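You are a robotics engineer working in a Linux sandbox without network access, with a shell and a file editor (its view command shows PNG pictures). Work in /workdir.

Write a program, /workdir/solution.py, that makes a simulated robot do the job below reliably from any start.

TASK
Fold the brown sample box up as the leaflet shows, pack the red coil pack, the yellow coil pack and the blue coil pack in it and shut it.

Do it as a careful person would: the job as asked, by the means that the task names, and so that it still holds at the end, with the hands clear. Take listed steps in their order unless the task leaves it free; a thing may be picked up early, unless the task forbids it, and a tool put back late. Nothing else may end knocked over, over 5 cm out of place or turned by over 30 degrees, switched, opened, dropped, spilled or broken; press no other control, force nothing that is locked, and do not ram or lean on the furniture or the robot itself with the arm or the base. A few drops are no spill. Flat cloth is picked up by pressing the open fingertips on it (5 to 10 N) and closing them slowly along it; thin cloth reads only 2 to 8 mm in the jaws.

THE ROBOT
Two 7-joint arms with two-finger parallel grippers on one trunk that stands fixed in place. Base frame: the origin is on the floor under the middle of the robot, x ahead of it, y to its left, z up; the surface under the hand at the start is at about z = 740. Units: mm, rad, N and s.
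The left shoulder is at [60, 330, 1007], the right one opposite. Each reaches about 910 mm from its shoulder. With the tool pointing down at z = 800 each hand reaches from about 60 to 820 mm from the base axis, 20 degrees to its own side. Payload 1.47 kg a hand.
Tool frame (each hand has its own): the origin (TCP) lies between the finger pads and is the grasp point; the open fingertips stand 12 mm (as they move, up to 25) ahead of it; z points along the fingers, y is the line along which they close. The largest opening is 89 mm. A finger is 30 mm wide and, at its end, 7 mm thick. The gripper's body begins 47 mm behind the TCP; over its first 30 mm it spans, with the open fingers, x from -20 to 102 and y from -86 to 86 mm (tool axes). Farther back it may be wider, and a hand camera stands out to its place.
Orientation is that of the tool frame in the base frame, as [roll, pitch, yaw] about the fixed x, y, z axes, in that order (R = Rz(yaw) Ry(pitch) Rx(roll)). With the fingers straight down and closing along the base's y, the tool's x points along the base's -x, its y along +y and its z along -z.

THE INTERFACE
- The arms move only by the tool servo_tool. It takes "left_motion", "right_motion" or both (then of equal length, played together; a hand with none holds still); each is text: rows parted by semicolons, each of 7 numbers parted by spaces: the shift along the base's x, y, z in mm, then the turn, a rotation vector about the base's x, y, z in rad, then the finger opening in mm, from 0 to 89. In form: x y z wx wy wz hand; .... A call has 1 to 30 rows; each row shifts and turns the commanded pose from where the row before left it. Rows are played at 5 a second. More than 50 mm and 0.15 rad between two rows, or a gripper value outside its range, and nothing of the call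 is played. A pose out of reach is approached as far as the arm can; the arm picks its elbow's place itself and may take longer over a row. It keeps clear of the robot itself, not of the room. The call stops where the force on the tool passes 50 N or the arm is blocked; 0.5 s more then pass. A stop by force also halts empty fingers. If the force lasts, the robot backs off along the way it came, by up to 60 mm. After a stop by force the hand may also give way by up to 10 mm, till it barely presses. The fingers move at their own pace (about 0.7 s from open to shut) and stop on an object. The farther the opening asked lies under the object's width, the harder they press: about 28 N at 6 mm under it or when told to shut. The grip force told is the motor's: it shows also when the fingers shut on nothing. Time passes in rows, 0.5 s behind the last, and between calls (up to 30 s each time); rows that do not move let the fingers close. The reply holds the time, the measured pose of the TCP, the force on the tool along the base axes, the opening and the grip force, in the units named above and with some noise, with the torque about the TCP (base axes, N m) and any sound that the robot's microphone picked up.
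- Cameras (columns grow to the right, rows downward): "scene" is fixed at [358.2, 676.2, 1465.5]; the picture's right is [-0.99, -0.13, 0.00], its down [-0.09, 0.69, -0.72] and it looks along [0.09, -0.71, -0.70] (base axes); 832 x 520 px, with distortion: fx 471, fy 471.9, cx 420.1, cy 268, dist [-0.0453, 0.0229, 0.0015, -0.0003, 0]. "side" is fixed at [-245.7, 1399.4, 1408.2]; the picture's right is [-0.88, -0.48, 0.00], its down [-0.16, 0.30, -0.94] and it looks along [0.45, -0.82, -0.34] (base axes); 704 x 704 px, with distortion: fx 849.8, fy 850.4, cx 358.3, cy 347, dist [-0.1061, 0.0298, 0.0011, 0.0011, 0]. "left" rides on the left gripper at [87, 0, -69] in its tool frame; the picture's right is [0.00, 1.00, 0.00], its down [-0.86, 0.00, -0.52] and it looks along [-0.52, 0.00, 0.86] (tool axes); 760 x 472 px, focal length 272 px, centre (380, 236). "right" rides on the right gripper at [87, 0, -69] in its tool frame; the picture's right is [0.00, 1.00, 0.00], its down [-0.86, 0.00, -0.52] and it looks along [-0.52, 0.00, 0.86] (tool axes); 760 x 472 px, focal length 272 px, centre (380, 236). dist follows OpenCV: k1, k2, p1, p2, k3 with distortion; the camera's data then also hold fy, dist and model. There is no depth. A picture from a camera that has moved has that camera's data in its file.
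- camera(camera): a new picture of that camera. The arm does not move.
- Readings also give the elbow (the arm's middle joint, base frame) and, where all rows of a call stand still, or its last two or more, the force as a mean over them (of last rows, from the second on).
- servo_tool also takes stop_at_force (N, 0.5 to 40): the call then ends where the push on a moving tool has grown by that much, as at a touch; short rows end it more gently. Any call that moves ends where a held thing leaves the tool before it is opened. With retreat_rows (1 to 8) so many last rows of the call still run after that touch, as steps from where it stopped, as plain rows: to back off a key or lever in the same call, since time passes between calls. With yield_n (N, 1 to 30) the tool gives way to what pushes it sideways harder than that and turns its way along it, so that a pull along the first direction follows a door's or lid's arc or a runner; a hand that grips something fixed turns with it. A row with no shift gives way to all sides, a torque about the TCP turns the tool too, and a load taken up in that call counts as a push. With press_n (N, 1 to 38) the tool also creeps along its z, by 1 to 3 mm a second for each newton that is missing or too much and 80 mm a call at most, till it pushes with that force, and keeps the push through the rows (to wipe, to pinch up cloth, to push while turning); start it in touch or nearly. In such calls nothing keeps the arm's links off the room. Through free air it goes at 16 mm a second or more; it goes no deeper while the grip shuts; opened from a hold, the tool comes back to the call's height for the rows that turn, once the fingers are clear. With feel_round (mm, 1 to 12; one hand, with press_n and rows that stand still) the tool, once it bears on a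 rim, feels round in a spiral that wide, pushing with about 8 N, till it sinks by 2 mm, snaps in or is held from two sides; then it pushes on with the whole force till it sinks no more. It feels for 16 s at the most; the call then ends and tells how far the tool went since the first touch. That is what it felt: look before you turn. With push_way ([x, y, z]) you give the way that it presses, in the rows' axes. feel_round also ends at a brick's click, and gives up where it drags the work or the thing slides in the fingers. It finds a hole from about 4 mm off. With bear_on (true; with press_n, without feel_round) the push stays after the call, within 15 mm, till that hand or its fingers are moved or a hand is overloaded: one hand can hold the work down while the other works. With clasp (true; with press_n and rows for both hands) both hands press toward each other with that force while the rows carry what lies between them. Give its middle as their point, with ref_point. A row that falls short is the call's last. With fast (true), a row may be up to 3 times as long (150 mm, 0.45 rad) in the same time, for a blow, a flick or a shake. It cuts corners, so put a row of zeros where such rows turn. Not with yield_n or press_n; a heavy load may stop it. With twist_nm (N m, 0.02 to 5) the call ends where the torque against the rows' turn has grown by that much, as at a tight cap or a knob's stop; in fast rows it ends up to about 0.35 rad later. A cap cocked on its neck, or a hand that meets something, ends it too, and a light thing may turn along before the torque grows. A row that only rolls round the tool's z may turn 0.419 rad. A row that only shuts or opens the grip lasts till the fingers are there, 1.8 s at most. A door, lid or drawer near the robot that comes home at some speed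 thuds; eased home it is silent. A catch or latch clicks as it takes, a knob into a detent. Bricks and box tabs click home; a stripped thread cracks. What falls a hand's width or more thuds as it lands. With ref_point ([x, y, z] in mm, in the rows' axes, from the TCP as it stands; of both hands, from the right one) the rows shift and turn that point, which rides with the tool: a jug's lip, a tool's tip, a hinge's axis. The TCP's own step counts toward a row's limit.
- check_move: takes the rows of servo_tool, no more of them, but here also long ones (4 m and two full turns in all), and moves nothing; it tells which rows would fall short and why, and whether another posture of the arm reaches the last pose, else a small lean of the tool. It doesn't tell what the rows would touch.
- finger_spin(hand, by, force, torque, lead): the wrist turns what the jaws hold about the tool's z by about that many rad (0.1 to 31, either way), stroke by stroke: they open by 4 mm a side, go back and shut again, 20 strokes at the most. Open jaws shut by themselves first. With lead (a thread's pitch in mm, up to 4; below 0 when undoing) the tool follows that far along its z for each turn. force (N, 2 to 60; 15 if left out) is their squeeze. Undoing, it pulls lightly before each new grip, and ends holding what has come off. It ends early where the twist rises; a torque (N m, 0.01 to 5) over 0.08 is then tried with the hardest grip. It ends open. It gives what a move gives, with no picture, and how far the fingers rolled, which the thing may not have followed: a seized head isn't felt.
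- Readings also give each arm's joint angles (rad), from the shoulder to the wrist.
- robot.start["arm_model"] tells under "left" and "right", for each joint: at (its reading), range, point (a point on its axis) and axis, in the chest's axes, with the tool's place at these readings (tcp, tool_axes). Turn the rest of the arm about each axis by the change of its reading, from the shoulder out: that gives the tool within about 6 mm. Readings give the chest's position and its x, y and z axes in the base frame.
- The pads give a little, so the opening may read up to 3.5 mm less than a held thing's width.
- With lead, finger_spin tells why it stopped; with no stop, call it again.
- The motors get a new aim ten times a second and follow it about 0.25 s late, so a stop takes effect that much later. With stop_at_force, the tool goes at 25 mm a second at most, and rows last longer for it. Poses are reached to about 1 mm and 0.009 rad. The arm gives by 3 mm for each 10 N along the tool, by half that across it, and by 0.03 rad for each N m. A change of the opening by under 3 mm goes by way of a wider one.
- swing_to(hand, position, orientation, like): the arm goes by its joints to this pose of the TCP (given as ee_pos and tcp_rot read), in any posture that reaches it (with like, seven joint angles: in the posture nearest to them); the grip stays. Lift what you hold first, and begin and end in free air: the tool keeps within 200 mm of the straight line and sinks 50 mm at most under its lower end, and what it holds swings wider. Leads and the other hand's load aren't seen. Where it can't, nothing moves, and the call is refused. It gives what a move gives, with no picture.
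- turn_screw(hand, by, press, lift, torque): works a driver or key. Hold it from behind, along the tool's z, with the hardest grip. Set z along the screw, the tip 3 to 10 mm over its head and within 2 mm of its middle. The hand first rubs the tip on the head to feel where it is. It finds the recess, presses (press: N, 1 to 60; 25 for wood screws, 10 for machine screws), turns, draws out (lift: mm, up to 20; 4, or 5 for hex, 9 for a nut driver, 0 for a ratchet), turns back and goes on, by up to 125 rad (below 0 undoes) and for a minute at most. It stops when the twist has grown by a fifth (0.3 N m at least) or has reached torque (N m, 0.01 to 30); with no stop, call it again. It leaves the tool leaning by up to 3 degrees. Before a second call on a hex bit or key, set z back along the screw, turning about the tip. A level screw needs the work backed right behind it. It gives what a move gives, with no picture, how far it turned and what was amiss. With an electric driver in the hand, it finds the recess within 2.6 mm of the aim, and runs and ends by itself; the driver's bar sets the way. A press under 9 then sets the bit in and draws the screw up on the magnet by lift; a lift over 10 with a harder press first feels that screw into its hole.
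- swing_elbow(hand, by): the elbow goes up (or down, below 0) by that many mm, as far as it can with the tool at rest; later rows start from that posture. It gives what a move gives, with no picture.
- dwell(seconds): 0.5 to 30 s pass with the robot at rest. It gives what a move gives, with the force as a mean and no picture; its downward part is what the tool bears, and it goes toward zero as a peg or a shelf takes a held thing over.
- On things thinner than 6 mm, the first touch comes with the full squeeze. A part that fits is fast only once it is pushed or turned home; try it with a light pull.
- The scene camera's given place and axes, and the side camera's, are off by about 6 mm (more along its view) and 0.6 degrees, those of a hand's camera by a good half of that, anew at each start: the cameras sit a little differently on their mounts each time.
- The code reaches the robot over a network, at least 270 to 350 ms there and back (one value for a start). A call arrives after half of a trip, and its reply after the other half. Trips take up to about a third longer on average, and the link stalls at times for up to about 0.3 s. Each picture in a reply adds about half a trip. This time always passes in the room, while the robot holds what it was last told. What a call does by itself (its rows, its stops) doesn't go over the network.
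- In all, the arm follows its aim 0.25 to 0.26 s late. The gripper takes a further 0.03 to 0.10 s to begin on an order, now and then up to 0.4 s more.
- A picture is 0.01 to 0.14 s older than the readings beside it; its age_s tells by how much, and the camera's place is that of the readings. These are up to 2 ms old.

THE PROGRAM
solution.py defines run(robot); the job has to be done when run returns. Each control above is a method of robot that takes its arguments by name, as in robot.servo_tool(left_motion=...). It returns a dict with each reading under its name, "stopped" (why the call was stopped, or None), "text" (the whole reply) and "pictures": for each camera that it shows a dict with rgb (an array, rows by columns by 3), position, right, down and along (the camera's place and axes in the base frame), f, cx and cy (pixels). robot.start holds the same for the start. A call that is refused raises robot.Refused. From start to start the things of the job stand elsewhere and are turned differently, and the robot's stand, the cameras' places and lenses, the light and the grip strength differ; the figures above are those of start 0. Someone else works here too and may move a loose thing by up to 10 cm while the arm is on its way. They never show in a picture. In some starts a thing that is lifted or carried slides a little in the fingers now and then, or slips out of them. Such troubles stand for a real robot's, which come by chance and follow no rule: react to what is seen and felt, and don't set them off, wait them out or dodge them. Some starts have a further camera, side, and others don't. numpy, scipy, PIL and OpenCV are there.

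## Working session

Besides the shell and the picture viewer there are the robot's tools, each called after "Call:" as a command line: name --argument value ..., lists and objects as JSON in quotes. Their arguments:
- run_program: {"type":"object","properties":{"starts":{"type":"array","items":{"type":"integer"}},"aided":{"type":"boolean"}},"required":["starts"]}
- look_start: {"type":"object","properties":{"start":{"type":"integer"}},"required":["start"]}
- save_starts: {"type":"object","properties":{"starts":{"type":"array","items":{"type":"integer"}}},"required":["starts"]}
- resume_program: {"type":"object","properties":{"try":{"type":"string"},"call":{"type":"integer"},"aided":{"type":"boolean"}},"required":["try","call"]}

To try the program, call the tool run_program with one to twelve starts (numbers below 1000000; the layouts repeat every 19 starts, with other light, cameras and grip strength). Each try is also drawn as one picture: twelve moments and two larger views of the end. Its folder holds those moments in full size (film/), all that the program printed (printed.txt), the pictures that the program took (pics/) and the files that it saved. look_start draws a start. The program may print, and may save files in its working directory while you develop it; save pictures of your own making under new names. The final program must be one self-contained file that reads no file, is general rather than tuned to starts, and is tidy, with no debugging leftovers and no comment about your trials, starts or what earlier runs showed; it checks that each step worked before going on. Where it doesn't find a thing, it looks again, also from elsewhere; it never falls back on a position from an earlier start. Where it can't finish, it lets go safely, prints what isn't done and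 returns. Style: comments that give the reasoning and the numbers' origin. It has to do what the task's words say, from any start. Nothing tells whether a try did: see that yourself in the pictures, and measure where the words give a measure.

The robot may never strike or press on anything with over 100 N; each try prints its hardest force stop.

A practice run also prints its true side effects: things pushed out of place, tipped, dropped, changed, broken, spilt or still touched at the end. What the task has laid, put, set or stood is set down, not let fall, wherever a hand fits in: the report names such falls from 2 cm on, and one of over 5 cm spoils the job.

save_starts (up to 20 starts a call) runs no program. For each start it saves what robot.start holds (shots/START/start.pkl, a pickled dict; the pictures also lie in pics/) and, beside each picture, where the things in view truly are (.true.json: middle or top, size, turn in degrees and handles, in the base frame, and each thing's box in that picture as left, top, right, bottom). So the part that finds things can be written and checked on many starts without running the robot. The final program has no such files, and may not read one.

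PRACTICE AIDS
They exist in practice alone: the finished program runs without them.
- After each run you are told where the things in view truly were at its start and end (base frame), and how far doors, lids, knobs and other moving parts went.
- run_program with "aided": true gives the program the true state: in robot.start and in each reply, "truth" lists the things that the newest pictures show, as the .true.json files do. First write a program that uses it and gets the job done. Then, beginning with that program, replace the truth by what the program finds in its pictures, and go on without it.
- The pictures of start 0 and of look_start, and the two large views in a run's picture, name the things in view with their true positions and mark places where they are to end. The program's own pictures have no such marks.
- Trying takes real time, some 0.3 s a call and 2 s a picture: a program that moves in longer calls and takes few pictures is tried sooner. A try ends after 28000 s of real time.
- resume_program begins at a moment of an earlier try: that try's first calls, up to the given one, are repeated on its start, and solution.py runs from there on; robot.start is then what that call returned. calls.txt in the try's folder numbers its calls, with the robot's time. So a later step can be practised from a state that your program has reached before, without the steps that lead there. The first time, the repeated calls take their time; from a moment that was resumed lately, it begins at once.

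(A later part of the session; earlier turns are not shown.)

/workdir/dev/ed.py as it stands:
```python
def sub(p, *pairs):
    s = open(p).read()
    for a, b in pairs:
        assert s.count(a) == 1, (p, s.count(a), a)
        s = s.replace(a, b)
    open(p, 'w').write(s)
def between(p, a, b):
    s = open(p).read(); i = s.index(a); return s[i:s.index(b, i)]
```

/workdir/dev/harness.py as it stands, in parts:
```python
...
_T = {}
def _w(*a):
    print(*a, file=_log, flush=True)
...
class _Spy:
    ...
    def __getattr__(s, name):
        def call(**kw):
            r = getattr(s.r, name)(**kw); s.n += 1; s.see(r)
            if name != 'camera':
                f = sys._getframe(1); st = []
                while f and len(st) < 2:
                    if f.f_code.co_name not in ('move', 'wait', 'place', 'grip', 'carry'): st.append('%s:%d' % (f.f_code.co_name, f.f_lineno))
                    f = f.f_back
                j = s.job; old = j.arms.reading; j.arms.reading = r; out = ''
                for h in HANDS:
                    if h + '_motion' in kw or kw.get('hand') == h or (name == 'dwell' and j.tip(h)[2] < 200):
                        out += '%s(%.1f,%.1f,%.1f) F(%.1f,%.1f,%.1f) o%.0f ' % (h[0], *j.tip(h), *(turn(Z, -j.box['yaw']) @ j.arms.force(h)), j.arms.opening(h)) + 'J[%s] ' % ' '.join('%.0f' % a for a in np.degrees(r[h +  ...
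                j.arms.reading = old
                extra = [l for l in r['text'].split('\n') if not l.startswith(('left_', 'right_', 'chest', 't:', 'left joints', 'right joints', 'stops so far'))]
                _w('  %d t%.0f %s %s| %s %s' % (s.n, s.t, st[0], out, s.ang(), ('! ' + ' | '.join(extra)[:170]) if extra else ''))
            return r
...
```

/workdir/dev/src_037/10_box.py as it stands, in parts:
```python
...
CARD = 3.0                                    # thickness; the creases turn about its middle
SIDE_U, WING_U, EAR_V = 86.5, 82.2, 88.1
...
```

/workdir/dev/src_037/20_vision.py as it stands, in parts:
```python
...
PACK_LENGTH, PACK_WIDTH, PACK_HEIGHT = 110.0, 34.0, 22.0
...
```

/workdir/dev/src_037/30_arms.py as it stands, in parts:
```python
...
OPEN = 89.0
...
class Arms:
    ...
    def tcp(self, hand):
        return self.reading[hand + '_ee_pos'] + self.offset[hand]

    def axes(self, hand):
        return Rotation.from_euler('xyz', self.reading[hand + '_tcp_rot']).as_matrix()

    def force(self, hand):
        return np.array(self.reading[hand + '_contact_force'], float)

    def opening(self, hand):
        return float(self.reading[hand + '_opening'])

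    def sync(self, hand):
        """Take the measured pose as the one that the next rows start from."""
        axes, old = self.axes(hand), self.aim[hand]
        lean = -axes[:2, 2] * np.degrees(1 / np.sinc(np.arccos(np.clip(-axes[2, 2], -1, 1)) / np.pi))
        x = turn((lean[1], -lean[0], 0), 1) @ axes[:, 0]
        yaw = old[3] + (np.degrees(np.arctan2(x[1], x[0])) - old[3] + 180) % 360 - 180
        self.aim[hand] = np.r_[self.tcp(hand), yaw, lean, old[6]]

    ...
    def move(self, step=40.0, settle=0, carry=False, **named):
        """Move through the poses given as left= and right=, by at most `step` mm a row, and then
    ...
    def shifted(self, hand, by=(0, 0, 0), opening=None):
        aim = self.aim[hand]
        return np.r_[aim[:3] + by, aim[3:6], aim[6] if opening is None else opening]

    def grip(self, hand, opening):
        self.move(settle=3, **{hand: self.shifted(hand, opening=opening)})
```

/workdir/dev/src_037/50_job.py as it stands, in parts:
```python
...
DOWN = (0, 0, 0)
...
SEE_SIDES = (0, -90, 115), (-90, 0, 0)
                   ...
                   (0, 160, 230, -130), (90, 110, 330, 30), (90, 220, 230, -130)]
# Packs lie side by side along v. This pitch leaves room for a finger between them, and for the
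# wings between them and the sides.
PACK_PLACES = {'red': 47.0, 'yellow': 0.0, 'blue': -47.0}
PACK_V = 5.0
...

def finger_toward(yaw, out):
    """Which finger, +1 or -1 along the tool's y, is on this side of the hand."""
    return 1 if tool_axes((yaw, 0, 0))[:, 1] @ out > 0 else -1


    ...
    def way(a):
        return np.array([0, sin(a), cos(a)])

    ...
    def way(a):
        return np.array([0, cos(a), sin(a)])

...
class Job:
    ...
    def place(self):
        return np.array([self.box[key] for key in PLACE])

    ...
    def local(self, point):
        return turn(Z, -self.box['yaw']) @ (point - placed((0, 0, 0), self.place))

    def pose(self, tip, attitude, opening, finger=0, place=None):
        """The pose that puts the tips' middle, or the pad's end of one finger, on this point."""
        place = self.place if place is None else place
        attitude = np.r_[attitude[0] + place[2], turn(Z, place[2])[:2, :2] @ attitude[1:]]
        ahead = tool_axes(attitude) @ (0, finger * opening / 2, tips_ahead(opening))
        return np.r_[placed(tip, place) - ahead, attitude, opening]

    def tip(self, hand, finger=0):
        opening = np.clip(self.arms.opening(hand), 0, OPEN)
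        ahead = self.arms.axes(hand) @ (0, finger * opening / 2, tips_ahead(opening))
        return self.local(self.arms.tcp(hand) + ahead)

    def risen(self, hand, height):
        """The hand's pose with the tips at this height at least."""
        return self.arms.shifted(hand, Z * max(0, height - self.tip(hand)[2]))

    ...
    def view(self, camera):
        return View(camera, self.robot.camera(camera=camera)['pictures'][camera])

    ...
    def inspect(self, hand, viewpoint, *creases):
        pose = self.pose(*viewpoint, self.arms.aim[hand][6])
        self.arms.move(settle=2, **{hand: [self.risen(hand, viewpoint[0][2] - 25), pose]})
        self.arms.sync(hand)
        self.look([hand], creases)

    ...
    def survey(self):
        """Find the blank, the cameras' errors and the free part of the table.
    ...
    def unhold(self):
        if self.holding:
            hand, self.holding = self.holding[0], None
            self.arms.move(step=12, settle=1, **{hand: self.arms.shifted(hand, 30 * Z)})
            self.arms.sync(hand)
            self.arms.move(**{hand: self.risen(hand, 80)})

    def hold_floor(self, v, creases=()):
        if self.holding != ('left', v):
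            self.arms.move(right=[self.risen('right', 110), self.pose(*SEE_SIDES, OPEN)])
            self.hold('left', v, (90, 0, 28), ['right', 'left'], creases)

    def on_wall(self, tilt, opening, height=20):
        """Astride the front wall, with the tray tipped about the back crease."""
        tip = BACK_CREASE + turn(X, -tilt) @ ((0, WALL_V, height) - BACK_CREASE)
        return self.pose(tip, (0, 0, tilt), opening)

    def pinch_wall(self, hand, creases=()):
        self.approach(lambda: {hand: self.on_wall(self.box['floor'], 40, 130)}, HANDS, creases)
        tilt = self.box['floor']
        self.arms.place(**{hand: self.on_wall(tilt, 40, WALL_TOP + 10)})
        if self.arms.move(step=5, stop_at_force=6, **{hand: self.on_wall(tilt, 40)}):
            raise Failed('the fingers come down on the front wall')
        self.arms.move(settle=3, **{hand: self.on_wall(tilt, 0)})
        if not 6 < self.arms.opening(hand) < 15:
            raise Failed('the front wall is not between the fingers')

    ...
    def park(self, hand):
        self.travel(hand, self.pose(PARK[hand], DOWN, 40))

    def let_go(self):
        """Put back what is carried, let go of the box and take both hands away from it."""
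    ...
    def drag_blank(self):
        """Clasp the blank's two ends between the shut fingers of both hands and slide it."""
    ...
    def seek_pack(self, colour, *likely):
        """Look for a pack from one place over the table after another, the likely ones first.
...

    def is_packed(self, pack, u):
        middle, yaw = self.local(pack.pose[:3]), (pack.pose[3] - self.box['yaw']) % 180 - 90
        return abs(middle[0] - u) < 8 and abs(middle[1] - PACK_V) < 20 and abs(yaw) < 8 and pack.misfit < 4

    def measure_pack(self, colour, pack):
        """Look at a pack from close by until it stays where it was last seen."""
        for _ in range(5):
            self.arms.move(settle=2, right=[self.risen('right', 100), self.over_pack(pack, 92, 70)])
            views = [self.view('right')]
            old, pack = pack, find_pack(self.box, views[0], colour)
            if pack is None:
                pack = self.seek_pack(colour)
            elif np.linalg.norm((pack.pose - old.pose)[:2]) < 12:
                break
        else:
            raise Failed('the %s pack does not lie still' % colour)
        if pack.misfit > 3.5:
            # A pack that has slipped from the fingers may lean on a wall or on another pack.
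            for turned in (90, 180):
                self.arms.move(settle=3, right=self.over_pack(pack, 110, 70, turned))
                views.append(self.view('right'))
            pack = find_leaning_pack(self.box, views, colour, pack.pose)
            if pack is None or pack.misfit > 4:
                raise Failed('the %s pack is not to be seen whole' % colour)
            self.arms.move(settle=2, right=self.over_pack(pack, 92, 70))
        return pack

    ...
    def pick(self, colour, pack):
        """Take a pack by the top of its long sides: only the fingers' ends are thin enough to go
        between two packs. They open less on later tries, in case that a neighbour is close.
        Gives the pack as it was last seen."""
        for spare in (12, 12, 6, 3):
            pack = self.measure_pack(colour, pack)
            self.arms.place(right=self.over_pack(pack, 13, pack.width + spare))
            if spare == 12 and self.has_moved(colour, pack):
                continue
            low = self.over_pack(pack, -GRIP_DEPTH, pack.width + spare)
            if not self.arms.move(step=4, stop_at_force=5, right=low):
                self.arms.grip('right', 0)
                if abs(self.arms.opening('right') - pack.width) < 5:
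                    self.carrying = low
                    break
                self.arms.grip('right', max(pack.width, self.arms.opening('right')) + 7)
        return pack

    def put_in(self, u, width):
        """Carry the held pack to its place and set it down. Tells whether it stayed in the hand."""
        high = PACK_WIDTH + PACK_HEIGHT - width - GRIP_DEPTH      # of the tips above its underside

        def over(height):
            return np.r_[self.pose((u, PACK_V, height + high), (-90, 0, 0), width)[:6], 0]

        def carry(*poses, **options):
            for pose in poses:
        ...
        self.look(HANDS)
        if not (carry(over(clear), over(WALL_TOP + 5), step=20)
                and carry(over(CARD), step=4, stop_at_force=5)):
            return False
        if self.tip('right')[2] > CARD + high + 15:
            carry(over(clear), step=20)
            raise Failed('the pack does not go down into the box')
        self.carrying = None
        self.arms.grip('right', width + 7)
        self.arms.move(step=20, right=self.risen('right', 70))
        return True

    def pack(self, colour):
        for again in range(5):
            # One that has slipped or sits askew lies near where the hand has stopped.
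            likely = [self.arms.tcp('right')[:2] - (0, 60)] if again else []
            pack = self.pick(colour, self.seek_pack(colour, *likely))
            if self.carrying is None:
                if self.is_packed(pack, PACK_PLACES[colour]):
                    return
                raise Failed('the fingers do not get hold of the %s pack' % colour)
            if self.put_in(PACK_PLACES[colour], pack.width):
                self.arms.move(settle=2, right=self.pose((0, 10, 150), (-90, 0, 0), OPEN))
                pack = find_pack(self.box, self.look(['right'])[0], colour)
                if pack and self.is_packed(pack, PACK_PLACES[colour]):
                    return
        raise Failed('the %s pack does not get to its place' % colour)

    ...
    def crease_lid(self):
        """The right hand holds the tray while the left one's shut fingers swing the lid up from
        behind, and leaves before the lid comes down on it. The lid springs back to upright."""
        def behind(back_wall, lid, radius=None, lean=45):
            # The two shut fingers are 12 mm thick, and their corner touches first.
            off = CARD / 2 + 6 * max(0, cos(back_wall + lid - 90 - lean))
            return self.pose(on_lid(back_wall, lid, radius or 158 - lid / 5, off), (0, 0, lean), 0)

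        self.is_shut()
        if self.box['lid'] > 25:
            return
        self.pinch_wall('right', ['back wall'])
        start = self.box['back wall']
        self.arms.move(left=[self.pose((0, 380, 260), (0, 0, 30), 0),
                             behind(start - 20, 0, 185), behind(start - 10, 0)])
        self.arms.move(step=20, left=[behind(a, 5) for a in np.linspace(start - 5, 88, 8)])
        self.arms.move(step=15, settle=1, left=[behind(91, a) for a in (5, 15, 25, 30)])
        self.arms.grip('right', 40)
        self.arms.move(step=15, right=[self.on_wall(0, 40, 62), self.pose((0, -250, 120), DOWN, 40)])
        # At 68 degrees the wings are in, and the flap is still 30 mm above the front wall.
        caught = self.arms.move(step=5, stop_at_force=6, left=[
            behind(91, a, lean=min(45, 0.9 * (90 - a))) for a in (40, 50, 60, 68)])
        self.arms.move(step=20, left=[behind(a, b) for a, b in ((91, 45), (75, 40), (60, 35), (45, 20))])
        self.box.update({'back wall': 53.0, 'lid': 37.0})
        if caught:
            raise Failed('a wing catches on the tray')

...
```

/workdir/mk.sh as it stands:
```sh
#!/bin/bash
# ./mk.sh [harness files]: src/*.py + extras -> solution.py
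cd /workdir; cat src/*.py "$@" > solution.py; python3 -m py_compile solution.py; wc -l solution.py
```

View /workdir/pics/m.png

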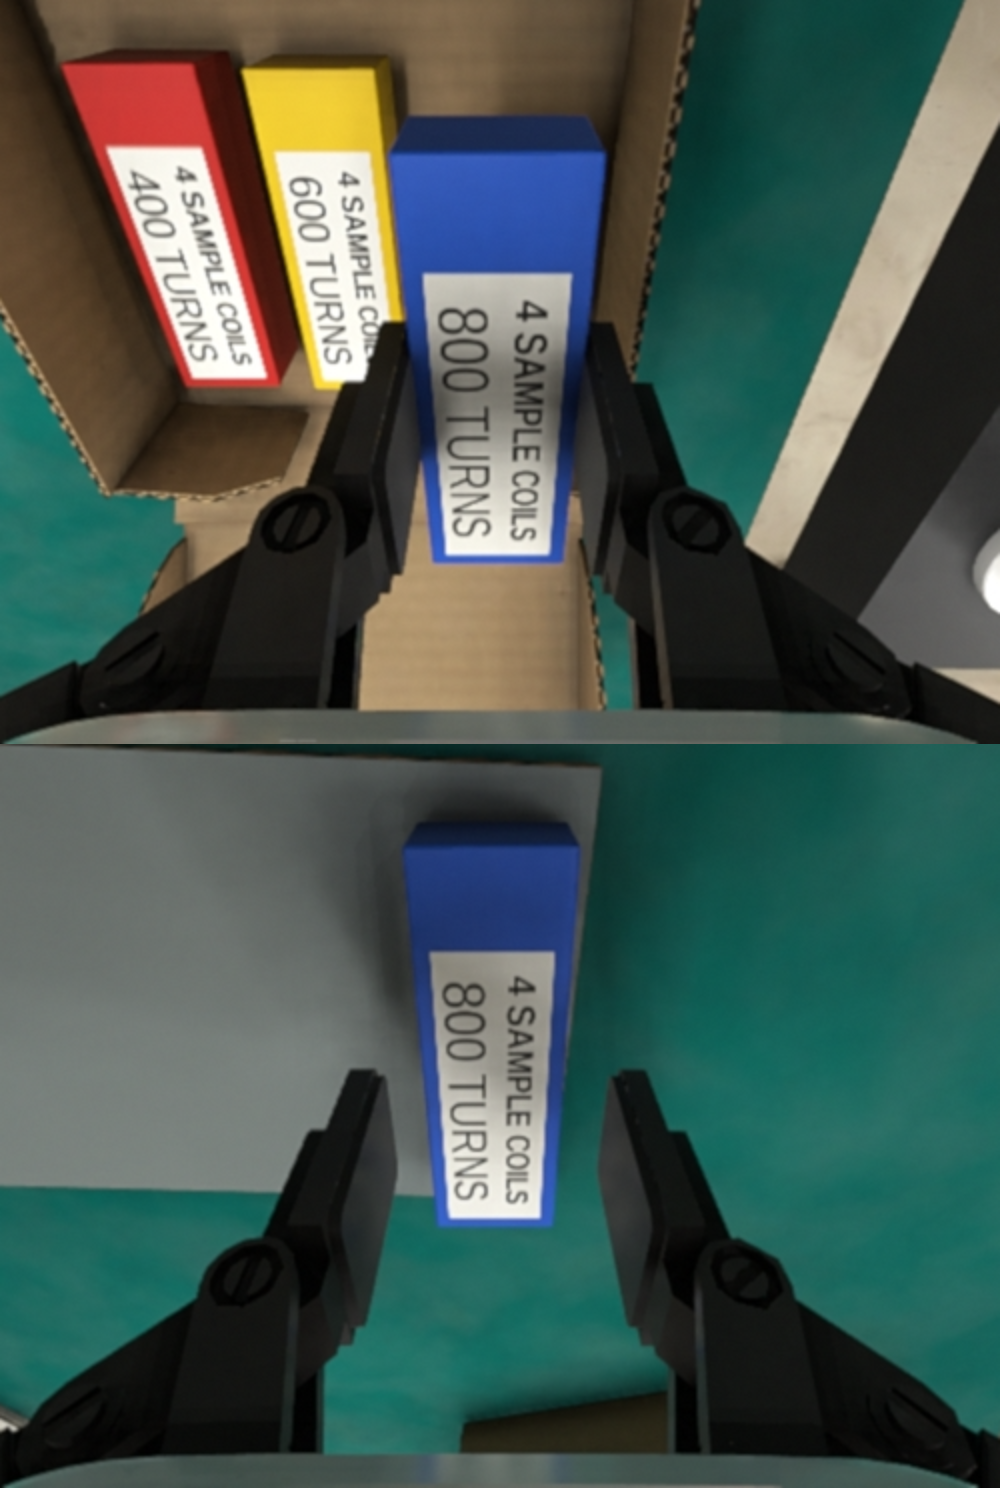

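```bash
cd /workdir && cat > dev/e12.py <<'EOF'

def _run(robot):
    global GRIP_DEPTH
    job = Job(robot); job.survey(); job.park('left')
    for depth in (17, 9, 17, 9):
        for colour in PACK_PLACES:
            GRIP_DEPTH = depth
            try:
                pack = job.pick(colour, job.seek_pack(colour))
                low = job.carrying; low = np.r_[low[:6], 0]; out = []
                def see():
                    job.view('right'); t = _T.get(colour + ' coil pack')
                    d = job.arms.axes('right').T @ (np.array(t['centre']) - job.arms.tcp('right'))
                    out.append('%s o%.0f tilt%s' % (np.round(d).astype(int), job.arms.opening('right'), t.get('tilt')))
                see()
                for d in ((0, 0, 30), (-60, 60, 30), (0, 0, 30)):
                    job.arms.move(carry=True, step=15, settle=3, right=low + np.r_[d, 0, 0, 0, 0]); see()
                job.arms.move(step=4, stop_at_force=5, right=low); job.carrying = None
                job.arms.grip('right', 46); job.arms.move(right=job.risen('right', 100))
                _w('CARRY', depth, colour, *out)
            except Failed as e: _w('CARRY', depth, colour, e); job.let_go()
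EOF
./mk.sh dev/harness.py dev/e12.py
```

```text
1678 solution.py
```

Call:
run_program --starts '[207,208,301]' --aided true

```text
start 207: the program ran to its end; ended at 459 s after 306 calls; force stops 0; side effects: none; picture: runs/038_start207/film.png
truly, at the start (base frame, mm): brown sample box middle [491.0, 174.0, 741.0], turned 13.0 degrees; red coil pack middle [553.0, -221.0, 757.0], turned 72.0 degrees; brown sample box inside top [491.0, 175.0, 743.0], turned 13.0 degrees; yellow coil pack middle [491.0, -198.0, 757.0], turned 67.0 degrees; blue coil pack middle [429.0, -176.0, 757.0], turned 71.0 degrees; sample board middle [491.0, -198.0, 743.0], turned 70.0 degrees; brown sample box left side middle [384.0, 148.0, 741.0], turned to 0.0 degrees (shut 90.0, open 0.0); brown sample box left front ear middle [411.0, 34.0, 741.0], turned to -0.0 degrees (shut 90.0, open 0.0); brown sample box front wall middle [518.0, 61.0, 741.0], turned to -0.0 degrees (shut 90.0, open 0.0); brown sample box wall top middle [525.0, 34.0, 741.0], turned to -0.0 degrees (shut 90.0, open 0.0); brown sample box left back ear middle [357.0, 260.0, 741.0], turned to 0.0 degrees (shut 90.0, open 0.0); brown sample box back wall middle [464.0, 286.0, 741.0], turned to -0.0 degrees (shut 90.0, open 0.0); brown sample box inner wall middle [531.0, 8.0, 741.0], turned to 0.0 degrees (shut 90.0, open 0.0); brown sample box right side middle [599.0, 199.0, 741.0], turned to 0.0 degrees (shut 90.0, open 0.0); brown sample box right front ear middle [626.0, 85.0, 741.0], turned to -0.0 degrees (shut 90.0, open 0.0); brown sample box right back ear middle [572.0, 311.0, 741.0], turned to 0.0 degrees (shut 90.0, open 0.0)
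truly, at the end (base frame, mm): brown sample box middle [491.0, 174.0, 741.0], turned 13.0 degrees; red coil pack middle [548.0, -219.0, 757.0], turned 72.0 degrees; brown sample box inside top [491.0, 175.0, 743.0], turned 13.0 degrees; yellow coil pack middle [490.0, -197.0, 757.0], turned 68.0 degrees; blue coil pack middle [427.0, -176.0, 757.0], turned 71.0 degrees; sample board middle [491.0, -198.0, 743.0], turned 70.0 degrees; brown sample box left front ear middle [411.0, 34.0, 741.0], turned to -0.0 degrees (shut 90.0, open 0.0); brown sample box inner wall middle [531.0, 8.0, 741.0], turned to 0.0 degrees (shut 90.0, open 0.0); brown sample box wall top middle [525.0, 34.0, 741.0], turned to -0.0 degrees (shut 90.0, open 0.0); brown sample box front wall middle [518.0, 61.0, 741.0], turned to -0.0 degrees (shut 90.0, open 0.0); brown sample box lid flap middle [414.0, 497.0, 741.0], turned to 0.0 degrees (shut 90.0, open 0.0); brown sample box left side middle [384.0, 148.0, 741.0], turned to 0.0 degrees (shut 90.0, open 0.0); brown sample box right front ear middle [626.0, 85.0, 741.0], turned to -0.0 degrees (shut 90.0, open 0.0); brown sample box lid middle [438.0, 394.0, 741.0], turned to 0.0 degrees (shut 90.0, open 0.0); brown sample box left lid wing middle [340.0, 373.0, 741.0], turned to 0.0 degrees (shut 90.0, open 0.0); brown sample box right lid wing middle [536.0, 420.0, 741.0], turned to 0.0 degrees (shut 90.0, open 0.0)
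truly, parts that move: brown sample box left side turns from 90 (shut) to 0 (open) degrees: 0 at the start, 0 to 0 on the way, 0 at the end; brown sample box left front ear turns from 90 (shut) to 0 (open) degrees: -0 at the start, -0 to -0 on the way, -0 at the end; brown sample box front wall turns from 90 (shut) to 0 (open) degrees: -0 at the start, -0 to -0 on the way, -0 at the end; brown sample box wall top turns from 90 (shut) to 0 (open) degrees: -0 at the start, -0 to -0 on the way, -0 at the end; brown sample box left back ear turns from 90 (shut) to 0 (open) degrees: 0 at the start, 0 to 0 on the way, 0 at the end; brown sample box back wall turns from 90 (shut) to 0 (open) degrees: -0 at the start, -0 to -0 on the way, -0 at the end; brown sample box inner wall turns from 90 (shut) to 0 (open) degrees: 0 at the start, 0 to 0 on the way, 0 at the end; brown sample box right side turns from 90 (shut) to 0 (open) degrees: 0 at the start, 0 to 0 on the way, 0 at the end
t=459

start 208: the program ran to its end; ended at 484 s after 290 calls; force stops 0; side effects: none; picture: runs/038_start208/film.png
truly, at the start (base frame, mm): brown sample box middle [370.0, 82.0, 741.0], turned -18.0 degrees; red coil pack middle [347.0, -223.0, 757.0], turned -160.0 degrees; brown sample box inside top [370.0, 84.0, 743.0], turned -18.0 degrees; yellow coil pack middle [367.0, -286.0, 757.0], turned -165.0 degrees; blue coil pack middle [388.0, -349.0, 757.0], turned -161.0 degrees; sample board middle [367.0, -286.0, 743.0], turned -162.0 degrees; box leaflet middle [693.0, 91.0, 873.0], turned -90.0 degrees; brown sample box right side middle [475.0, 47.0, 741.0], turned to 0.0 degrees (shut 90.0, open 0.0); brown sample box right front ear middle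 [437.0, -64.0, 741.0], turned to -0.0 degrees (shut 90.0, open 0.0); brown sample box right back ear middle [511.0, 157.0, 741.0], turned to 0.0 degrees (shut 90.0, open 0.0); brown sample box inner wall middle [316.0, -79.0, 741.0], turned to 0.0 degrees (shut 90.0, open 0.0); brown sample box front wall middle [333.0, -28.0, 741.0], turned to -0.0 degrees (shut 90.0, open 0.0); brown sample box wall top middle [324.0, -53.0, 741.0], turned to -0.0 degrees (shut 90.0, open 0.0); brown sample box back wall middle [406.0, 192.0, 741.0], turned to -0.0 degrees (shut 90.0, open 0.0); brown sample box right lid wing middle [538.0, 268.0, 741.0], turned to 0.0 degrees (shut 90.0, open 0.0); brown sample box left side middle [265.0, 117.0, 741.0], turned to 0.0 degrees (shut 90.0, open 0.0)
truly, at the end (base frame, mm): brown sample box middle [370.0, 82.0, 741.0], turned -18.0 degrees; red coil pack middle [353.0, -232.0, 757.0], turned -160.0 degrees; brown sample box inside top [370.0, 84.0, 743.0], turned -18.0 degrees; yellow coil pack middle [368.0, -292.0, 757.0], turned -166.0 degrees; blue coil pack middle [387.0, -353.0, 757.0], turned -160.0 degrees; sample board middle [367.0, -286.0, 743.0], turned -162.0 degrees; brown sample box inner wall middle [316.0, -79.0, 741.0], turned to 0.0 degrees (shut 90.0, open 0.0); brown sample box lid flap middle [475.0, 397.0, 741.0], turned to 0.0 degrees (shut 90.0, open 0.0); brown sample box right front ear middle [437.0, -64.0, 741.0], turned to -0.0 degrees (shut 90.0, open 0.0); brown sample box wall top middle [324.0, -53.0, 741.0], turned to -0.0 degrees (shut 90.0, open 0.0); brown sample box lid middle [441.0, 297.0, 741.0], turned to 0.0 degrees (shut 90.0, open 0.0); brown sample box front wall middle [333.0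, -28.0, 741.0], turned to -0.0 degrees (shut 90.0, open 0.0); brown sample box right lid wing middle [538.0, 268.0, 741.0], turned to 0.0 degrees (shut 90.0, open 0.0); brown sample box left lid wing middle [347.0, 332.0, 741.0], turned to 0.0 degrees (shut 90.0, open 0.0); brown sample box left front ear middle [228.0, 6.0, 741.0], turned to -0.0 degrees (shut 90.0, open 0.0); brown sample box back wall middle [406.0, 192.0, 741.0], turned to -0.0 degrees (shut 90.0, open 0.0)
truly, parts that move: brown sample box right side turns from 90 (shut) to 0 (open) degrees: 0 at the start, 0 to 0 on the way, 0 at the end; brown sample box right front ear turns from 90 (shut) to 0 (open) degrees: -0 at the start, -0 to -0 on the way, -0 at the end; brown sample box right back ear turns from 90 (shut) to 0 (open) degrees: 0 at the start, 0 to 0 on the way, 0 at the end; brown sample box inner wall turns from 90 (shut) to 0 (open) degrees: 0 at the start, 0 to 0 on the way, 0 at the end; brown sample box front wall turns from 90 (shut) to 0 (open) degrees: -0 at the start, -0 to -0 on the way, -0 at the end; brown sample box wall top turns from 90 (shut) to 0 (open) degrees: -0 at the start, -0 to -0 on the way, -0 at the end; brown sample box back wall turns from 90 (shut) to 0 (open) degrees: -0 at the start, -0 to -0 on the way, -0 at the end; brown sample box right lid wing turns from 90 (shut) to 0 (open) degrees: 0 at the start, 0 to 0 on the way, 0 at the end
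t=483

start 301: the program ran to its end; ended at 477 s after 307 calls; force stops 0; side effects: none; picture: runs/038_start301/film.png
truly, at the start (base frame, mm): brown sample box middle [411.0, 236.0, 741.0], turned -30.0 degrees; red coil pack middle [518.0, -118.0, 757.0], turned 161.0 degrees; brown sample box inside top [411.0, 238.0, 743.0], turned -30.0 degrees; yellow coil pack middle [495.0, -180.0, 757.0], turned 156.0 degrees; blue coil pack middle [471.0, -242.0, 757.0], turned 160.0 degrees; sample board middle [495.0, -180.0, 743.0], turned 159.0 degrees; brown sample box front wall middle [353.0, 136.0, 741.0], turned to -0.0 degrees (shut 90.0, open 0.0); brown sample box wall top middle [339.0, 112.0, 741.0], turned to -0.0 degrees (shut 90.0, open 0.0); brown sample box inner wall middle [325.0, 89.0, 741.0], turned to 0.0 degrees (shut 90.0, open 0.0); brown sample box right front ear middle [447.0, 79.0, 741.0], turned to -0.0 degrees (shut 90.0, open 0.0); brown sample box left front ear middle [256.0, 190.0, 741.0], turned to -0.0 degrees (shut 90.0, open 0.0); brown sample box right side middle [506.0, 181.0, 741.0], turned to 0.0 degrees (shut 90.0, open 0.0); brown sample box left side middle [315.0, 291.0, 741.0], turned to 0.0 degrees (shut 90.0, open 0.0); brown sample box back wall middle [468.0, 336.0, 741.0], turned to -0.0 degrees (shut 90.0, open 0.0); brown sample box right back ear middle [564.0, 281.0, 741.0], turned to 0.0 degrees (shut 90.0, open 0.0); brown sample box left back ear middle [373.0, 391.0, 741.0], turned to 0.0 degrees (shut 90.0, open 0.0)
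truly, at the end (base frame, mm): brown sample box middle [411.0, 236.0, 741.0], turned -30.0 degrees; red coil pack middle [505.0, -91.0, 757.0], turned 157.0 degrees; brown sample box inside top [411.0, 238.0, 743.0], turned -30.0 degrees; yellow coil pack middle [489.0, -194.0, 757.0], turned 154.0 degrees; blue coil pack middle [472.0, -247.0, 757.0], turned 158.0 degrees; sample board middle [495.0, -180.0, 743.0], turned 159.0 degrees; brown sample box lid flap middle [577.0, 524.0, 741.0], turned to 0.0 degrees (shut 90.0, open 0.0); brown sample box lid middle [524.0, 432.0, 741.0], turned to 0.0 degrees (shut 90.0, open 0.0); brown sample box right front ear middle [447.0, 79.0, 741.0], turned to -0.0 degrees (shut 90.0, open 0.0); brown sample box right lid wing middle [613.0, 384.0, 741.0], turned to 0.0 degrees (shut 90.0, open 0.0); brown sample box left lid wing middle [438.0, 485.0, 741.0], turned to 0.0 degrees (shut 90.0, open 0.0); brown sample box inner wall middle [325.0, 89.0, 741.0], turned to 0.0 degrees (shut 90.0, open 0.0); brown sample box wall top middle [339.0, 112.0, 741.0], turned to -0.0 degrees (shut 90.0, open 0.0); brown sample box back wall middle [468.0, 336.0, 741.0], turned to -0.0 degrees (shut 90.0, open 0.0); brown sample box front wall middle [353.0, 136.0, 741.0], turned to -0.0 degrees (shut 90.0, open 0.0); brown sample box right back ear middle [564.0, 281.0, 741.0], turned to 0.0 degrees (shut 90.0, open 0.0)
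truly, parts that move: brown sample box front wall turns from 90 (shut) to 0 (open) degrees: -0 at the start, -0 to -0 on the way, -0 at the end; brown sample box wall top turns from 90 (shut) to 0 (open) degrees: -0 at the start, -0 to -0 on the way, -0 at the end; brown sample box inner wall turns from 90 (shut) to 0 (open) degrees: 0 at the start, 0 to 0 on the way, 0 at the end; brown sample box right front ear turns from 90 (shut) to 0 (open) degrees: -0 at the start, -0 to -0 on the way, -0 at the end; brown sample box left front ear turns from 90 (shut) to 0 (open) degrees: -0 at the start, -0 to -0 on the way, -0 at the end; brown sample box right side turns from 90 (shut) to 0 (open) degrees: 0 at the start, 0 to 0 on the way, 0 at the end; brown sample box left side turns from 90 (shut) to 0 (open) degrees: 0 at the start, 0 to 0 on the way, 0 at the end; brown sample box back wall turns from 90 (shut) to 0 (open) degrees: -0 at the start, -0 to -0 on the way, -0 at the end
t=477
```

```bash
cd /workdir && for d in runs/038_*; do echo $d; grep CARRY $d/log.txt | sed 's/tiltNone//g; s/  */ /g' | cut -c7-130; done
```

```text
runs/038_start207
17 red [ 0 0 18] o33 tilt0 [ 0 0 18] o33 tilt0 [ 0 0 18] o33 tilt0 [ 0 0 18] o33 tilt0
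17 yellow [ 2 0 18] o34 tilt0 [ 2 0 18] o34 tilt0 [ 2 0 18] o34 tilt0 [ 2 0 18] o34 tilt0
17 blue [ 2 0 18] o34 tilt0 [ 2 0 18] o34 tilt0 [ 1 0 18] o34 tilt0 [ 2 0 18] o34 tilt0
9 red [ 2 0 27] o34 tilt0 [ 1 0 27] o34 tilt0 [ 2 0 27] o34 tilt0 [ 1 0 27] o34 tilt0
9 yellow [ 2 0 26] o34 tilt0 [ 1 0 26] o34 tilt0 [ 2 0 26] o34 tilt0 [ 2 0 26] o34 tilt0
9 blue [ 1 0 26] o34 tilt0 [ 1 -1 26] o34 tilt0 [ 2 0 26] o34 tilt0 [ 1 1 26] o34 tilt0
17 red [ 2 0 16] o34 tilt0 [ 3 0 16] o34 tilt0 [ 3 0 17] o34 tilt0 [ 2 0 16] o34 tilt0
17 yellow [ 2 0 19] o34 tilt0 [ 1 0 19] o34 tilt0 [ 1 0 19] o34 tilt0 [ 1 0 20] o34 tilt0
17 blue [ 4 0 18] o34 tilt0 [ 3 0 18] o34 tilt0 [ 4 0 18] o34 tilt0 [ 4 0 17] o34 tilt0
9 red [ 1 0 29] o34 tilt0 [ 1 0 29] o34 tilt0 [ 1 1 28] o34 tilt0 [ 1 1 29] o34 tilt0
9 yellow [ 1 0 26] o34 tilt0 [ 1 0 27] o34 tilt0 [ 1 0 27] o34 tilt0 [ 1 0 26] o34 tilt0
9 blue [ 2 0 26] o34 tilt0 [ 1 0 26] o34 tilt0 [ 2 0 25] o34 tilt0 [ 1 0 26] o34 tilt0
runs/038_start208
17 red [ 0 2 18] o34 tilt0 [ 0 1 19] o34 tilt0 [ 0 2 18] o34 tilt0 [ 0 2 19] o34 tilt0
17 yellow [ 3 1 18] o34 tilt0 [ 3 2 18] o34 tilt0 [ 2 1 18] o34 tilt0 [ 3 1 18] o34 tilt0
17 blue [ 2 -1 20] o34 tilt0 [ 2 -2 21] o34 tilt0 [ 2 -1 20] o34 tilt0 [ 1 -1 20] o34 tilt0
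9 red [ 0 1 26] o34 tilt0 [ 0 2 26] o34 tilt0 [ 0 1 27] o34 tilt0 [ 1 1 26] o34 tilt0
9 yellow [ 0 1 26] o34 tilt0 [ 0 1 26] o34 tilt0 [ 1 2 26] o34 tilt0 [ 1 1 26] o34 tilt0
9 blue [-1 -1 26] o34 tilt0 [-1 -2 27] o34 tilt0 [-1 -2 26] o34 tilt0 [-1 -1 26] o34 tilt0
17 red [ 1 1 19] o34 tilt0 [ 0 1 19] o34 tilt0 [ 0 1 19] o34 tilt0 [ 1 1 19] o34 tilt0
17 yellow [ 0 1 18] o34 tilt0 [ 0 1 19] o34 tilt0 [ 1 2 18] o34 tilt0 [ 0 1 19] o34 tilt0
17 blue [ 3 -2 18] o34 tilt0 [ 3 -1 18] o34 tilt0 [ 2 -2 18] o34 tilt0 [ 2 -1 19] o34 tilt0
9 red [ 1 2 26] o34 tilt0 [ 2 2 26] o34 tilt0 [ 1 2 25] o34 tilt0 [ 2 2 26] o34 tilt0
9 yellow [-1 1 26] o34 tilt0 [-1 1 27] o34 tilt0 [-1 2 26] o34 tilt1 [ 0 2 27] o34 tilt0
9 blue [ 2 -2 26] o34 tilt0 [ 2 -1 26] o34 tilt0 [ 2 -2 26] o34 tilt0 [ 2 -1 26] o34 tilt0
runs/038_start301
17 red [ 2 0 18] o33 tilt0 [ 2 0 18] o33 tilt0 [ 2 1 18] o33 tilt0 [ 2 0 18] o33 tilt0
17 yellow [ 0 1 18] o34 tilt0 [ 0 0 18] o34 tilt0 [-1 0 18] o34 tilt0 [ 0 0 18] o34 tilt0
17 blue [-1 0 17] o34 tilt0 [-1 0 16] o34 tilt0 [ 0 1 17] o34 tilt0 [ 0 0 16] o34 tilt0
9 red [ 0 1 25] o34 tilt0 [ 0 1 26] o34 tilt0 [ 0 0 30] o34 tilt1 [-1 1 31] o34 tilt1
9 yellow [ 0 1 26] o34 tilt0 [ 0 2 57] o0 tilt0 [79 32 58] o0 tilt0 [ 0 3 57] o0 tilt0
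9 blue [-1 1 28] o34 tilt0 [ 0 1 28] o34 tilt0 [ 0 0 28] o34 tilt0 [ 0 0 27] o34 tilt0
17 red [ 0 0 17] o34 tilt0 [ 0 1 17] o34 tilt0 [ 0 0 17] o34 tilt0 [-1 0 17] o34 tilt0
17 yellow [-3 0 18] o34 tilt0 [-3 0 18] o34 tilt0 [-3 0 17] o34 tilt0 [-3 1 18] o34 tilt0
17 blue [-1 1 19] o34 tilt0 [-2 0 19] o34 tilt0 [-1 1 19] o34 tilt0 [-1 1 19] o34 tilt0
9 red [ 0 0 27] o33 tilt0 [ 0 1 27] o33 tilt0 [56 27 57] o0 tilt0 [-22 -11 56] o0 tilt0
9 yellow [ 0 1 27] o34 tilt0 [ 0 1 27] o34 tilt0 [ 0 1 27] o34 tilt0 [ 0 1 27] o34 tilt0
9 blue [-2 1 27] o34 tilt0 [-1 0 27] o34 tilt0 [-1 0 26] o34 tilt0 [-1 1 27] o34 tilt0
```

```bash
cd /workdir && cat > /tmp/e.py <<'EOF'
exec(open('dev/ed.py').read())
J='src/50_job.py'
sub(J,
(between(J,"# Packs lie side by side","\n\ndef finger_toward"),
"""# The packs lie across the tray, at these v. A finger is 12 mm thick where it goes between two of
# them and 16 mm at the front wall's top; behind the last one it passes between the back ears.
PACK_PLACES = {'red': -45.0, 'yellow': 7.0, 'blue': 59.0}
GRIP_DEPTH = 17.0                             # most of a pack's height, for a firm hold
"""),
("""    def pinch_wall(self, hand, creases=()):""","""    def pinch_wall(self, hand, creases=(), height=20):"""),
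("""stop_at_force=6, **{hand: self.on_wall(tilt, 40)}):""","""stop_at_force=6, **{hand: self.on_wall(tilt, 40, height)}):"""),
("""        self.arms.move(settle=3, **{hand: self.on_wall(tilt, 0)})
""","""        self.arms.grip(hand, 0)
"""),
("""        self.pinch_wall('right', ['back wall'])
""","""        self.pinch_wall('right', ['back wall'], CARD + PACK_HEIGHT + 5)
"""),
(between(J,"    def is_packed(","    def measure_pack("),
"""    def is_packed(self, pack, v):
        middle, yaw = self.local(pack.pose[:3]), (pack.pose[3] - self.box['yaw'] + 90) % 180 - 90
        return abs(middle[0]) < 16 and abs(middle[1] - v) < 8 and abs(yaw) < 8 and pack.misfit < 4

"""),
("""        \"\"\"Take a pack by the top of its long sides: only the fingers' ends are thin enough to go
        between two packs. They open less on later tries, in case that a neighbour is close.
        Gives the pack as it was last seen.\"\"\"
""","""        \"\"\"Take a pack by its long sides, and give it as it was last seen. The fingers open less
        on later tries, in case that a neighbour is close.\"\"\"
"""),
("    def put_in(self, u, width):","    def put_in(self, v, width):"),
("self.pose((u, PACK_V, height + high), (-90, 0, 0), width)","self.pose((0, v, height + high), DOWN, width)"),
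("self.arms.grip('right', width + 7)","self.arms.grip('right', width + 6)"),
("right=self.pose((0, 10, 150), (-90, 0, 0), OPEN))","right=self.pose((0, PACK_PLACES[colour], 150), DOWN, OPEN))"),
)
sub('dev/harness.py',("""or (name == 'dwell' and j.tip(h)[2] < 200):""","""or (name == 'dwell' and j.tip(h)[2] < 200) or h in (j.holding or ()):"""))
EOF
python3 /tmp/e.py
cat > dev/e13.py <<'EOF'

def _run(robot):
    job = Job(robot); job.survey(); job.drag_blank(); A = job.arms
    def hold(N):
        job.unhold(); job.hold_floor(25)
        if N != 32: A.move(settle=4, left=A.shifted('left'), press_n=N, push_way=[0, 0, -1], bear_on=True)
        job.inspect('right', SEE_SIDES)
    for mode, N in (('A', 32), ('B', 32), ('C', 24), ('D', 24)):
        hold(N)
        for i in range(8):
            out = X if i % 2 == 0 else -X; hand = 'right'; crease = SIDE_U * out - 35 * Y; reach = 47.5
            finger, attitude = finger_toward(-90, out), (-90, *(3 * out[:2])); inward = [float(c) for c in job.way(-out)]
            def beside(gap, height): return job.pose(crease + out * (reach + gap) + Z * height, attitude, OPEN, finger)
            try:
                if mode in 'BD':
                    for _ in range(6):
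                        lack = 4 + A.force('left') @ job.way(out)
                        if lack < 1: break
                        A.move(step=1, settle=1, left=A.shifted('left', job.way(out) * min(1.5, 0.25 * lack)), press_n=N, push_way=[0, 0, -1], bear_on=True)
                A.move(right=[job.risen('right', 40), beside(7, 40)]); A.place(right=beside(7, 12)); A.move(step=3, settle=2, right=beside(7, -0.6))
                gap = job.tip(hand, finger)[2] - 0.3
                A.move(settle=5, press_n=5, push_way=inward, right=beside(1, -0.6 - max(gap, 0) + 0.3 * (A.force(hand)[2] - 2.5)))
                a, fa, ra = job.tip('left'), A.force('left'), job.tip('right')
                A.move(press_n=15, push_way=inward, right=[A.shifted(hand, Z * z) for z in np.linspace(0, 8, 7)[1:]])
                _w('TEST', mode, i, 'moved', np.round(job.tip('left') - a, 1), np.round(job.tip('right') - ra, 1), 'F', np.round(fa), np.round(A.force('left')), np.round(A.force('right')))
                A.move(step=15, settle=2, right=beside(14, 12)); A.sync(hand)
                job.inspect('right', SEE_SIDES)
            except Failed as e:
                _w('TEST', mode, i, e, A.reading['text'][A.reading['text'].find('passed'):][:28]); job.let_go(); hold(N)
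EOF
./mk.sh dev/harness.py dev/e13.py
```

```text
1684 solution.py
```

Call:
run_program --starts '[208,107]' --aided true

```text
start 208: the program ran to its end; ended at 830 s after 487 calls; force stops 0; side effects: sample box is still touched; picture: runs/039_start208/film.png
truly, at the start (base frame, mm): brown sample box middle [370.0, 82.0, 741.0], turned -18.0 degrees; red coil pack middle [347.0, -223.0, 757.0], turned -160.0 degrees; brown sample box inside top [370.0, 84.0, 743.0], turned -18.0 degrees; yellow coil pack middle [367.0, -286.0, 757.0], turned -165.0 degrees; blue coil pack middle [388.0, -349.0, 757.0], turned -161.0 degrees; sample board middle [367.0, -286.0, 743.0], turned -162.0 degrees; box leaflet middle [693.0, 91.0, 873.0], turned -90.0 degrees; brown sample box right side middle [475.0, 47.0, 741.0], turned to 0.0 degrees (shut 90.0, open 0.0); brown sample box right front ear middle [437.0, -64.0, 741.0], turned to -0.0 degrees (shut 90.0, open 0.0); brown sample box right back ear middle [511.0, 157.0, 741.0], turned to 0.0 degrees (shut 90.0, open 0.0); brown sample box inner wall middle [316.0, -79.0, 741.0], turned to 0.0 degrees (shut 90.0, open 0.0); brown sample box front wall middle [333.0, -28.0, 741.0], turned to -0.0 degrees (shut 90.0, open 0.0); brown sample box wall top middle [324.0, -53.0, 741.0], turned to -0.0 degrees (shut 90.0, open 0.0); brown sample box back wall middle [406.0, 192.0, 741.0], turned to -0.0 degrees (shut 90.0, open 0.0); brown sample box right lid wing middle [538.0, 268.0, 741.0], turned to 0.0 degrees (shut 90.0, open 0.0); brown sample box left side middle [265.0, 117.0, 741.0], turned to 0.0 degrees (shut 90.0, open 0.0)
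truly, at the end (base frame, mm): brown sample box middle [390.0, 124.0, 741.0], turned -1.0 degrees; red coil pack middle [347.0, -223.0, 757.0], turned -160.0 degrees; brown sample box inside top [390.0, 126.0, 743.0], turned -1.0 degrees; yellow coil pack middle [367.0, -286.0, 757.0], turned -165.0 degrees; blue coil pack middle [388.0, -349.0, 757.0], turned -161.0 degrees; brown sample box back wall middle [391.0, 240.0, 742.0], turned to 0.2 degrees (shut 90.0, open 0.0); brown sample box left side middle [279.0, 126.0, 742.0], turned to 0.8 degrees (shut 90.0, open 0.0); brown sample box right side middle [501.0, 123.0, 742.0], turned to 0.7 degrees (shut 90.0, open 0.0); brown sample box front wall middle [389.0, 9.0, 742.0], turned to 0.2 degrees (shut 90.0, open 0.0); brown sample box wall top middle [388.0, -19.0, 742.0], turned to -0.1 degrees (shut 90.0, open 0.0); brown sample box left back ear middle [281.0, 241.0, 742.0], turned to 0.0 degrees (shut 90.0, open 0.0); brown sample box right back ear middle [502.0, 238.0, 742.0], turned to 0.3 degrees (shut 90.0, open 0.0); brown sample box inner wall middle [388.0, -46.0, 742.0], turned to -0.0 degrees (shut 90.0, open 0.0); brown sample box left front ear middle [278.0, 8.0, 742.0], turned to -0.1 degrees (shut 90.0, open 0.0); brown sample box right front ear middle [499.0, 6.0, 742.0], turned to 0.1 degrees (shut 90.0, open 0.0); brown sample box lid middle [393.0, 351.0, 742.0], turned to -0.2 degrees (shut 90.0, open 0.0)
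truly, parts that move: brown sample box right side turns from 90 (shut) to 0 (open) degrees: 0 at the start, 0 to 12 on the way, 0.7 at the end; brown sample box right front ear turns from 90 (shut) to 0 (open) degrees: -0 at the start, -0 to 0.2 on the way, 0.1 at the end; brown sample box right back ear turns from 90 (shut) to 0 (open) degrees: 0 at the start, 0 to 0.3 on the way, 0.3 at the end; brown sample box inner wall turns from 90 (shut) to 0 (open) degrees: 0 at the start, 0 to 0 on the way, -0 at the end; brown sample box front wall turns from 90 (shut) to 0 (open) degrees: -0 at the start, -0 to 0.3 on the way, 0.2 at the end; brown sample box wall top turns from 90 (shut) to 0 (open) degrees: -0 at the start, -0.1 to -0 on the way, -0.1 at the end; brown sample box back wall turns from 90 (shut) to 0 (open) degrees: -0 at the start, -0 to 0.3 on the way, 0.2 at the end; brown sample box right lid wing turns from 90 (shut) to 0 (open) degrees: 0 at the start, 0 to 0 on the way, 0 at the end
t=829 ls=1 rs=1

start 107: the program ran to its end; ended at 812 s after 464 calls; force stops 0; side effects: sample box is still touched; picture: runs/039_start107/film.png
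truly, at the start (base frame, mm): brown sample box middle [354.0, 6.0, 741.0], turned 9.0 degrees; red coil pack middle [447.0, -305.0, 757.0], turned 90.0 degrees; brown sample box inside top [354.0, 8.0, 743.0], turned 9.0 degrees; yellow coil pack middle [381.0, -302.0, 757.0], turned 85.0 degrees; blue coil pack middle [315.0, -299.0, 757.0], turned 89.0 degrees; sample board middle [381.0, -302.0, 743.0], turned 88.0 degrees; brown sample box front wall middle [372.0, -108.0, 741.0], turned to -0.0 degrees (shut 90.0, open 0.0); brown sample box right side middle [463.0, 24.0, 741.0], turned to 0.0 degrees (shut 90.0, open 0.0); brown sample box wall top middle [376.0, -135.0, 741.0], turned to -0.0 degrees (shut 90.0, open 0.0); brown sample box right front ear middle [481.0, -92.0, 741.0], turned to -0.0 degrees (shut 90.0, open 0.0); brown sample box inner wall middle [380.0, -162.0, 741.0], turned to 0.0 degrees (shut 90.0, open 0.0); brown sample box left side middle [245.0, -11.0, 741.0], turned to 0.0 degrees (shut 90.0, open 0.0); brown sample box back wall middle [336.0, 121.0, 741.0], turned to -0.0 degrees (shut 90.0, open 0.0); brown sample box left front ear middle [263.0, -127.0, 741.0], turned to -0.0 degrees (shut 90.0, open 0.0); brown sample box right back ear middle [445.0, 137.0, 741.0], turned to 0.0 degrees (shut 90.0, open 0.0); brown sample box left back ear middle [227.0, 103.0, 741.0], turned to 0.0 degrees (shut 90.0, open 0.0)
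truly, at the end (base frame, mm): brown sample box middle [364.0, 283.0, 741.0], turned -6.0 degrees; red coil pack middle [447.0, -305.0, 757.0], turned 90.0 degrees; brown sample box inside top [364.0, 285.0, 743.0], turned -6.0 degrees; yellow coil pack middle [381.0, -302.0, 757.0], turned 85.0 degrees; blue coil pack middle [315.0, -299.0, 757.0], turned 89.0 degrees; brown sample box back wall middle [377.0, 398.0, 742.0], turned to 0.2 degrees (shut 90.0, open 0.0); brown sample box left side middle [254.0, 296.0, 742.0], turned to 0.9 degrees (shut 90.0, open 0.0); brown sample box right side middle [474.0, 271.0, 742.0], turned to 0.1 degrees (shut 90.0, open 0.0); brown sample box front wall middle [351.0, 168.0, 742.0], turned to 0.2 degrees (shut 90.0, open 0.0); brown sample box wall top middle [348.0, 141.0, 742.0], turned to -0.0 degrees (shut 90.0, open 0.0); brown sample box left back ear middle [267.0, 410.0, 742.0], turned to 0.1 degrees (shut 90.0, open 0.0); brown sample box right back ear middle [487.0, 386.0, 742.0], turned to 0.1 degrees (shut 90.0, open 0.0); brown sample box inner wall middle [345.0, 114.0, 742.0], turned to -0.0 degrees (shut 90.0, open 0.0); brown sample box left front ear middle [241.0, 179.0, 742.0], turned to 0.1 degrees (shut 90.0, open 0.0); brown sample box right front ear middle [461.0, 154.0, 742.0], turned to 0.5 degrees (shut 90.0, open 0.0); brown sample box lid middle [389.0, 508.0, 742.0], turned to -0.2 degrees (shut 90.0, open 0.0)
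truly, parts that move: brown sample box front wall turns from 90 (shut) to 0 (open) degrees: -0 at the start, -0 to 0.2 on the way, 0.2 at the end; brown sample box right side turns from 90 (shut) to 0 (open) degrees: 0 at the start, 0 to 11 on the way, 0.1 at the end; brown sample box wall top turns from 90 (shut) to 0 (open) degrees: -0 at the start, -0 to -0 on the way, -0 at the end; brown sample box right front ear turns from 90 (shut) to 0 (open) degrees: -0 at the start, -0 to 1.3 on the way, 0.5 at the end; brown sample box inner wall turns from 90 (shut) to 0 (open) degrees: 0 at the start, 0 to 0 on the way, -0 at the end; brown sample box left side turns from 90 (shut) to 0 (open) degrees: 0 at the start, 0 to 6.4 on the way, 0.9 at the end; brown sample box back wall turns from 90 (shut) to 0 (open) degrees: -0 at the start, -0 to 0.3 on the way, 0.2 at the end; brown sample box left front ear turns from 90 (shut) to 0 (open) degrees: -0 at the start, -0 to 0.2 on the way, 0.1 at the end
t=811 ls=1
```

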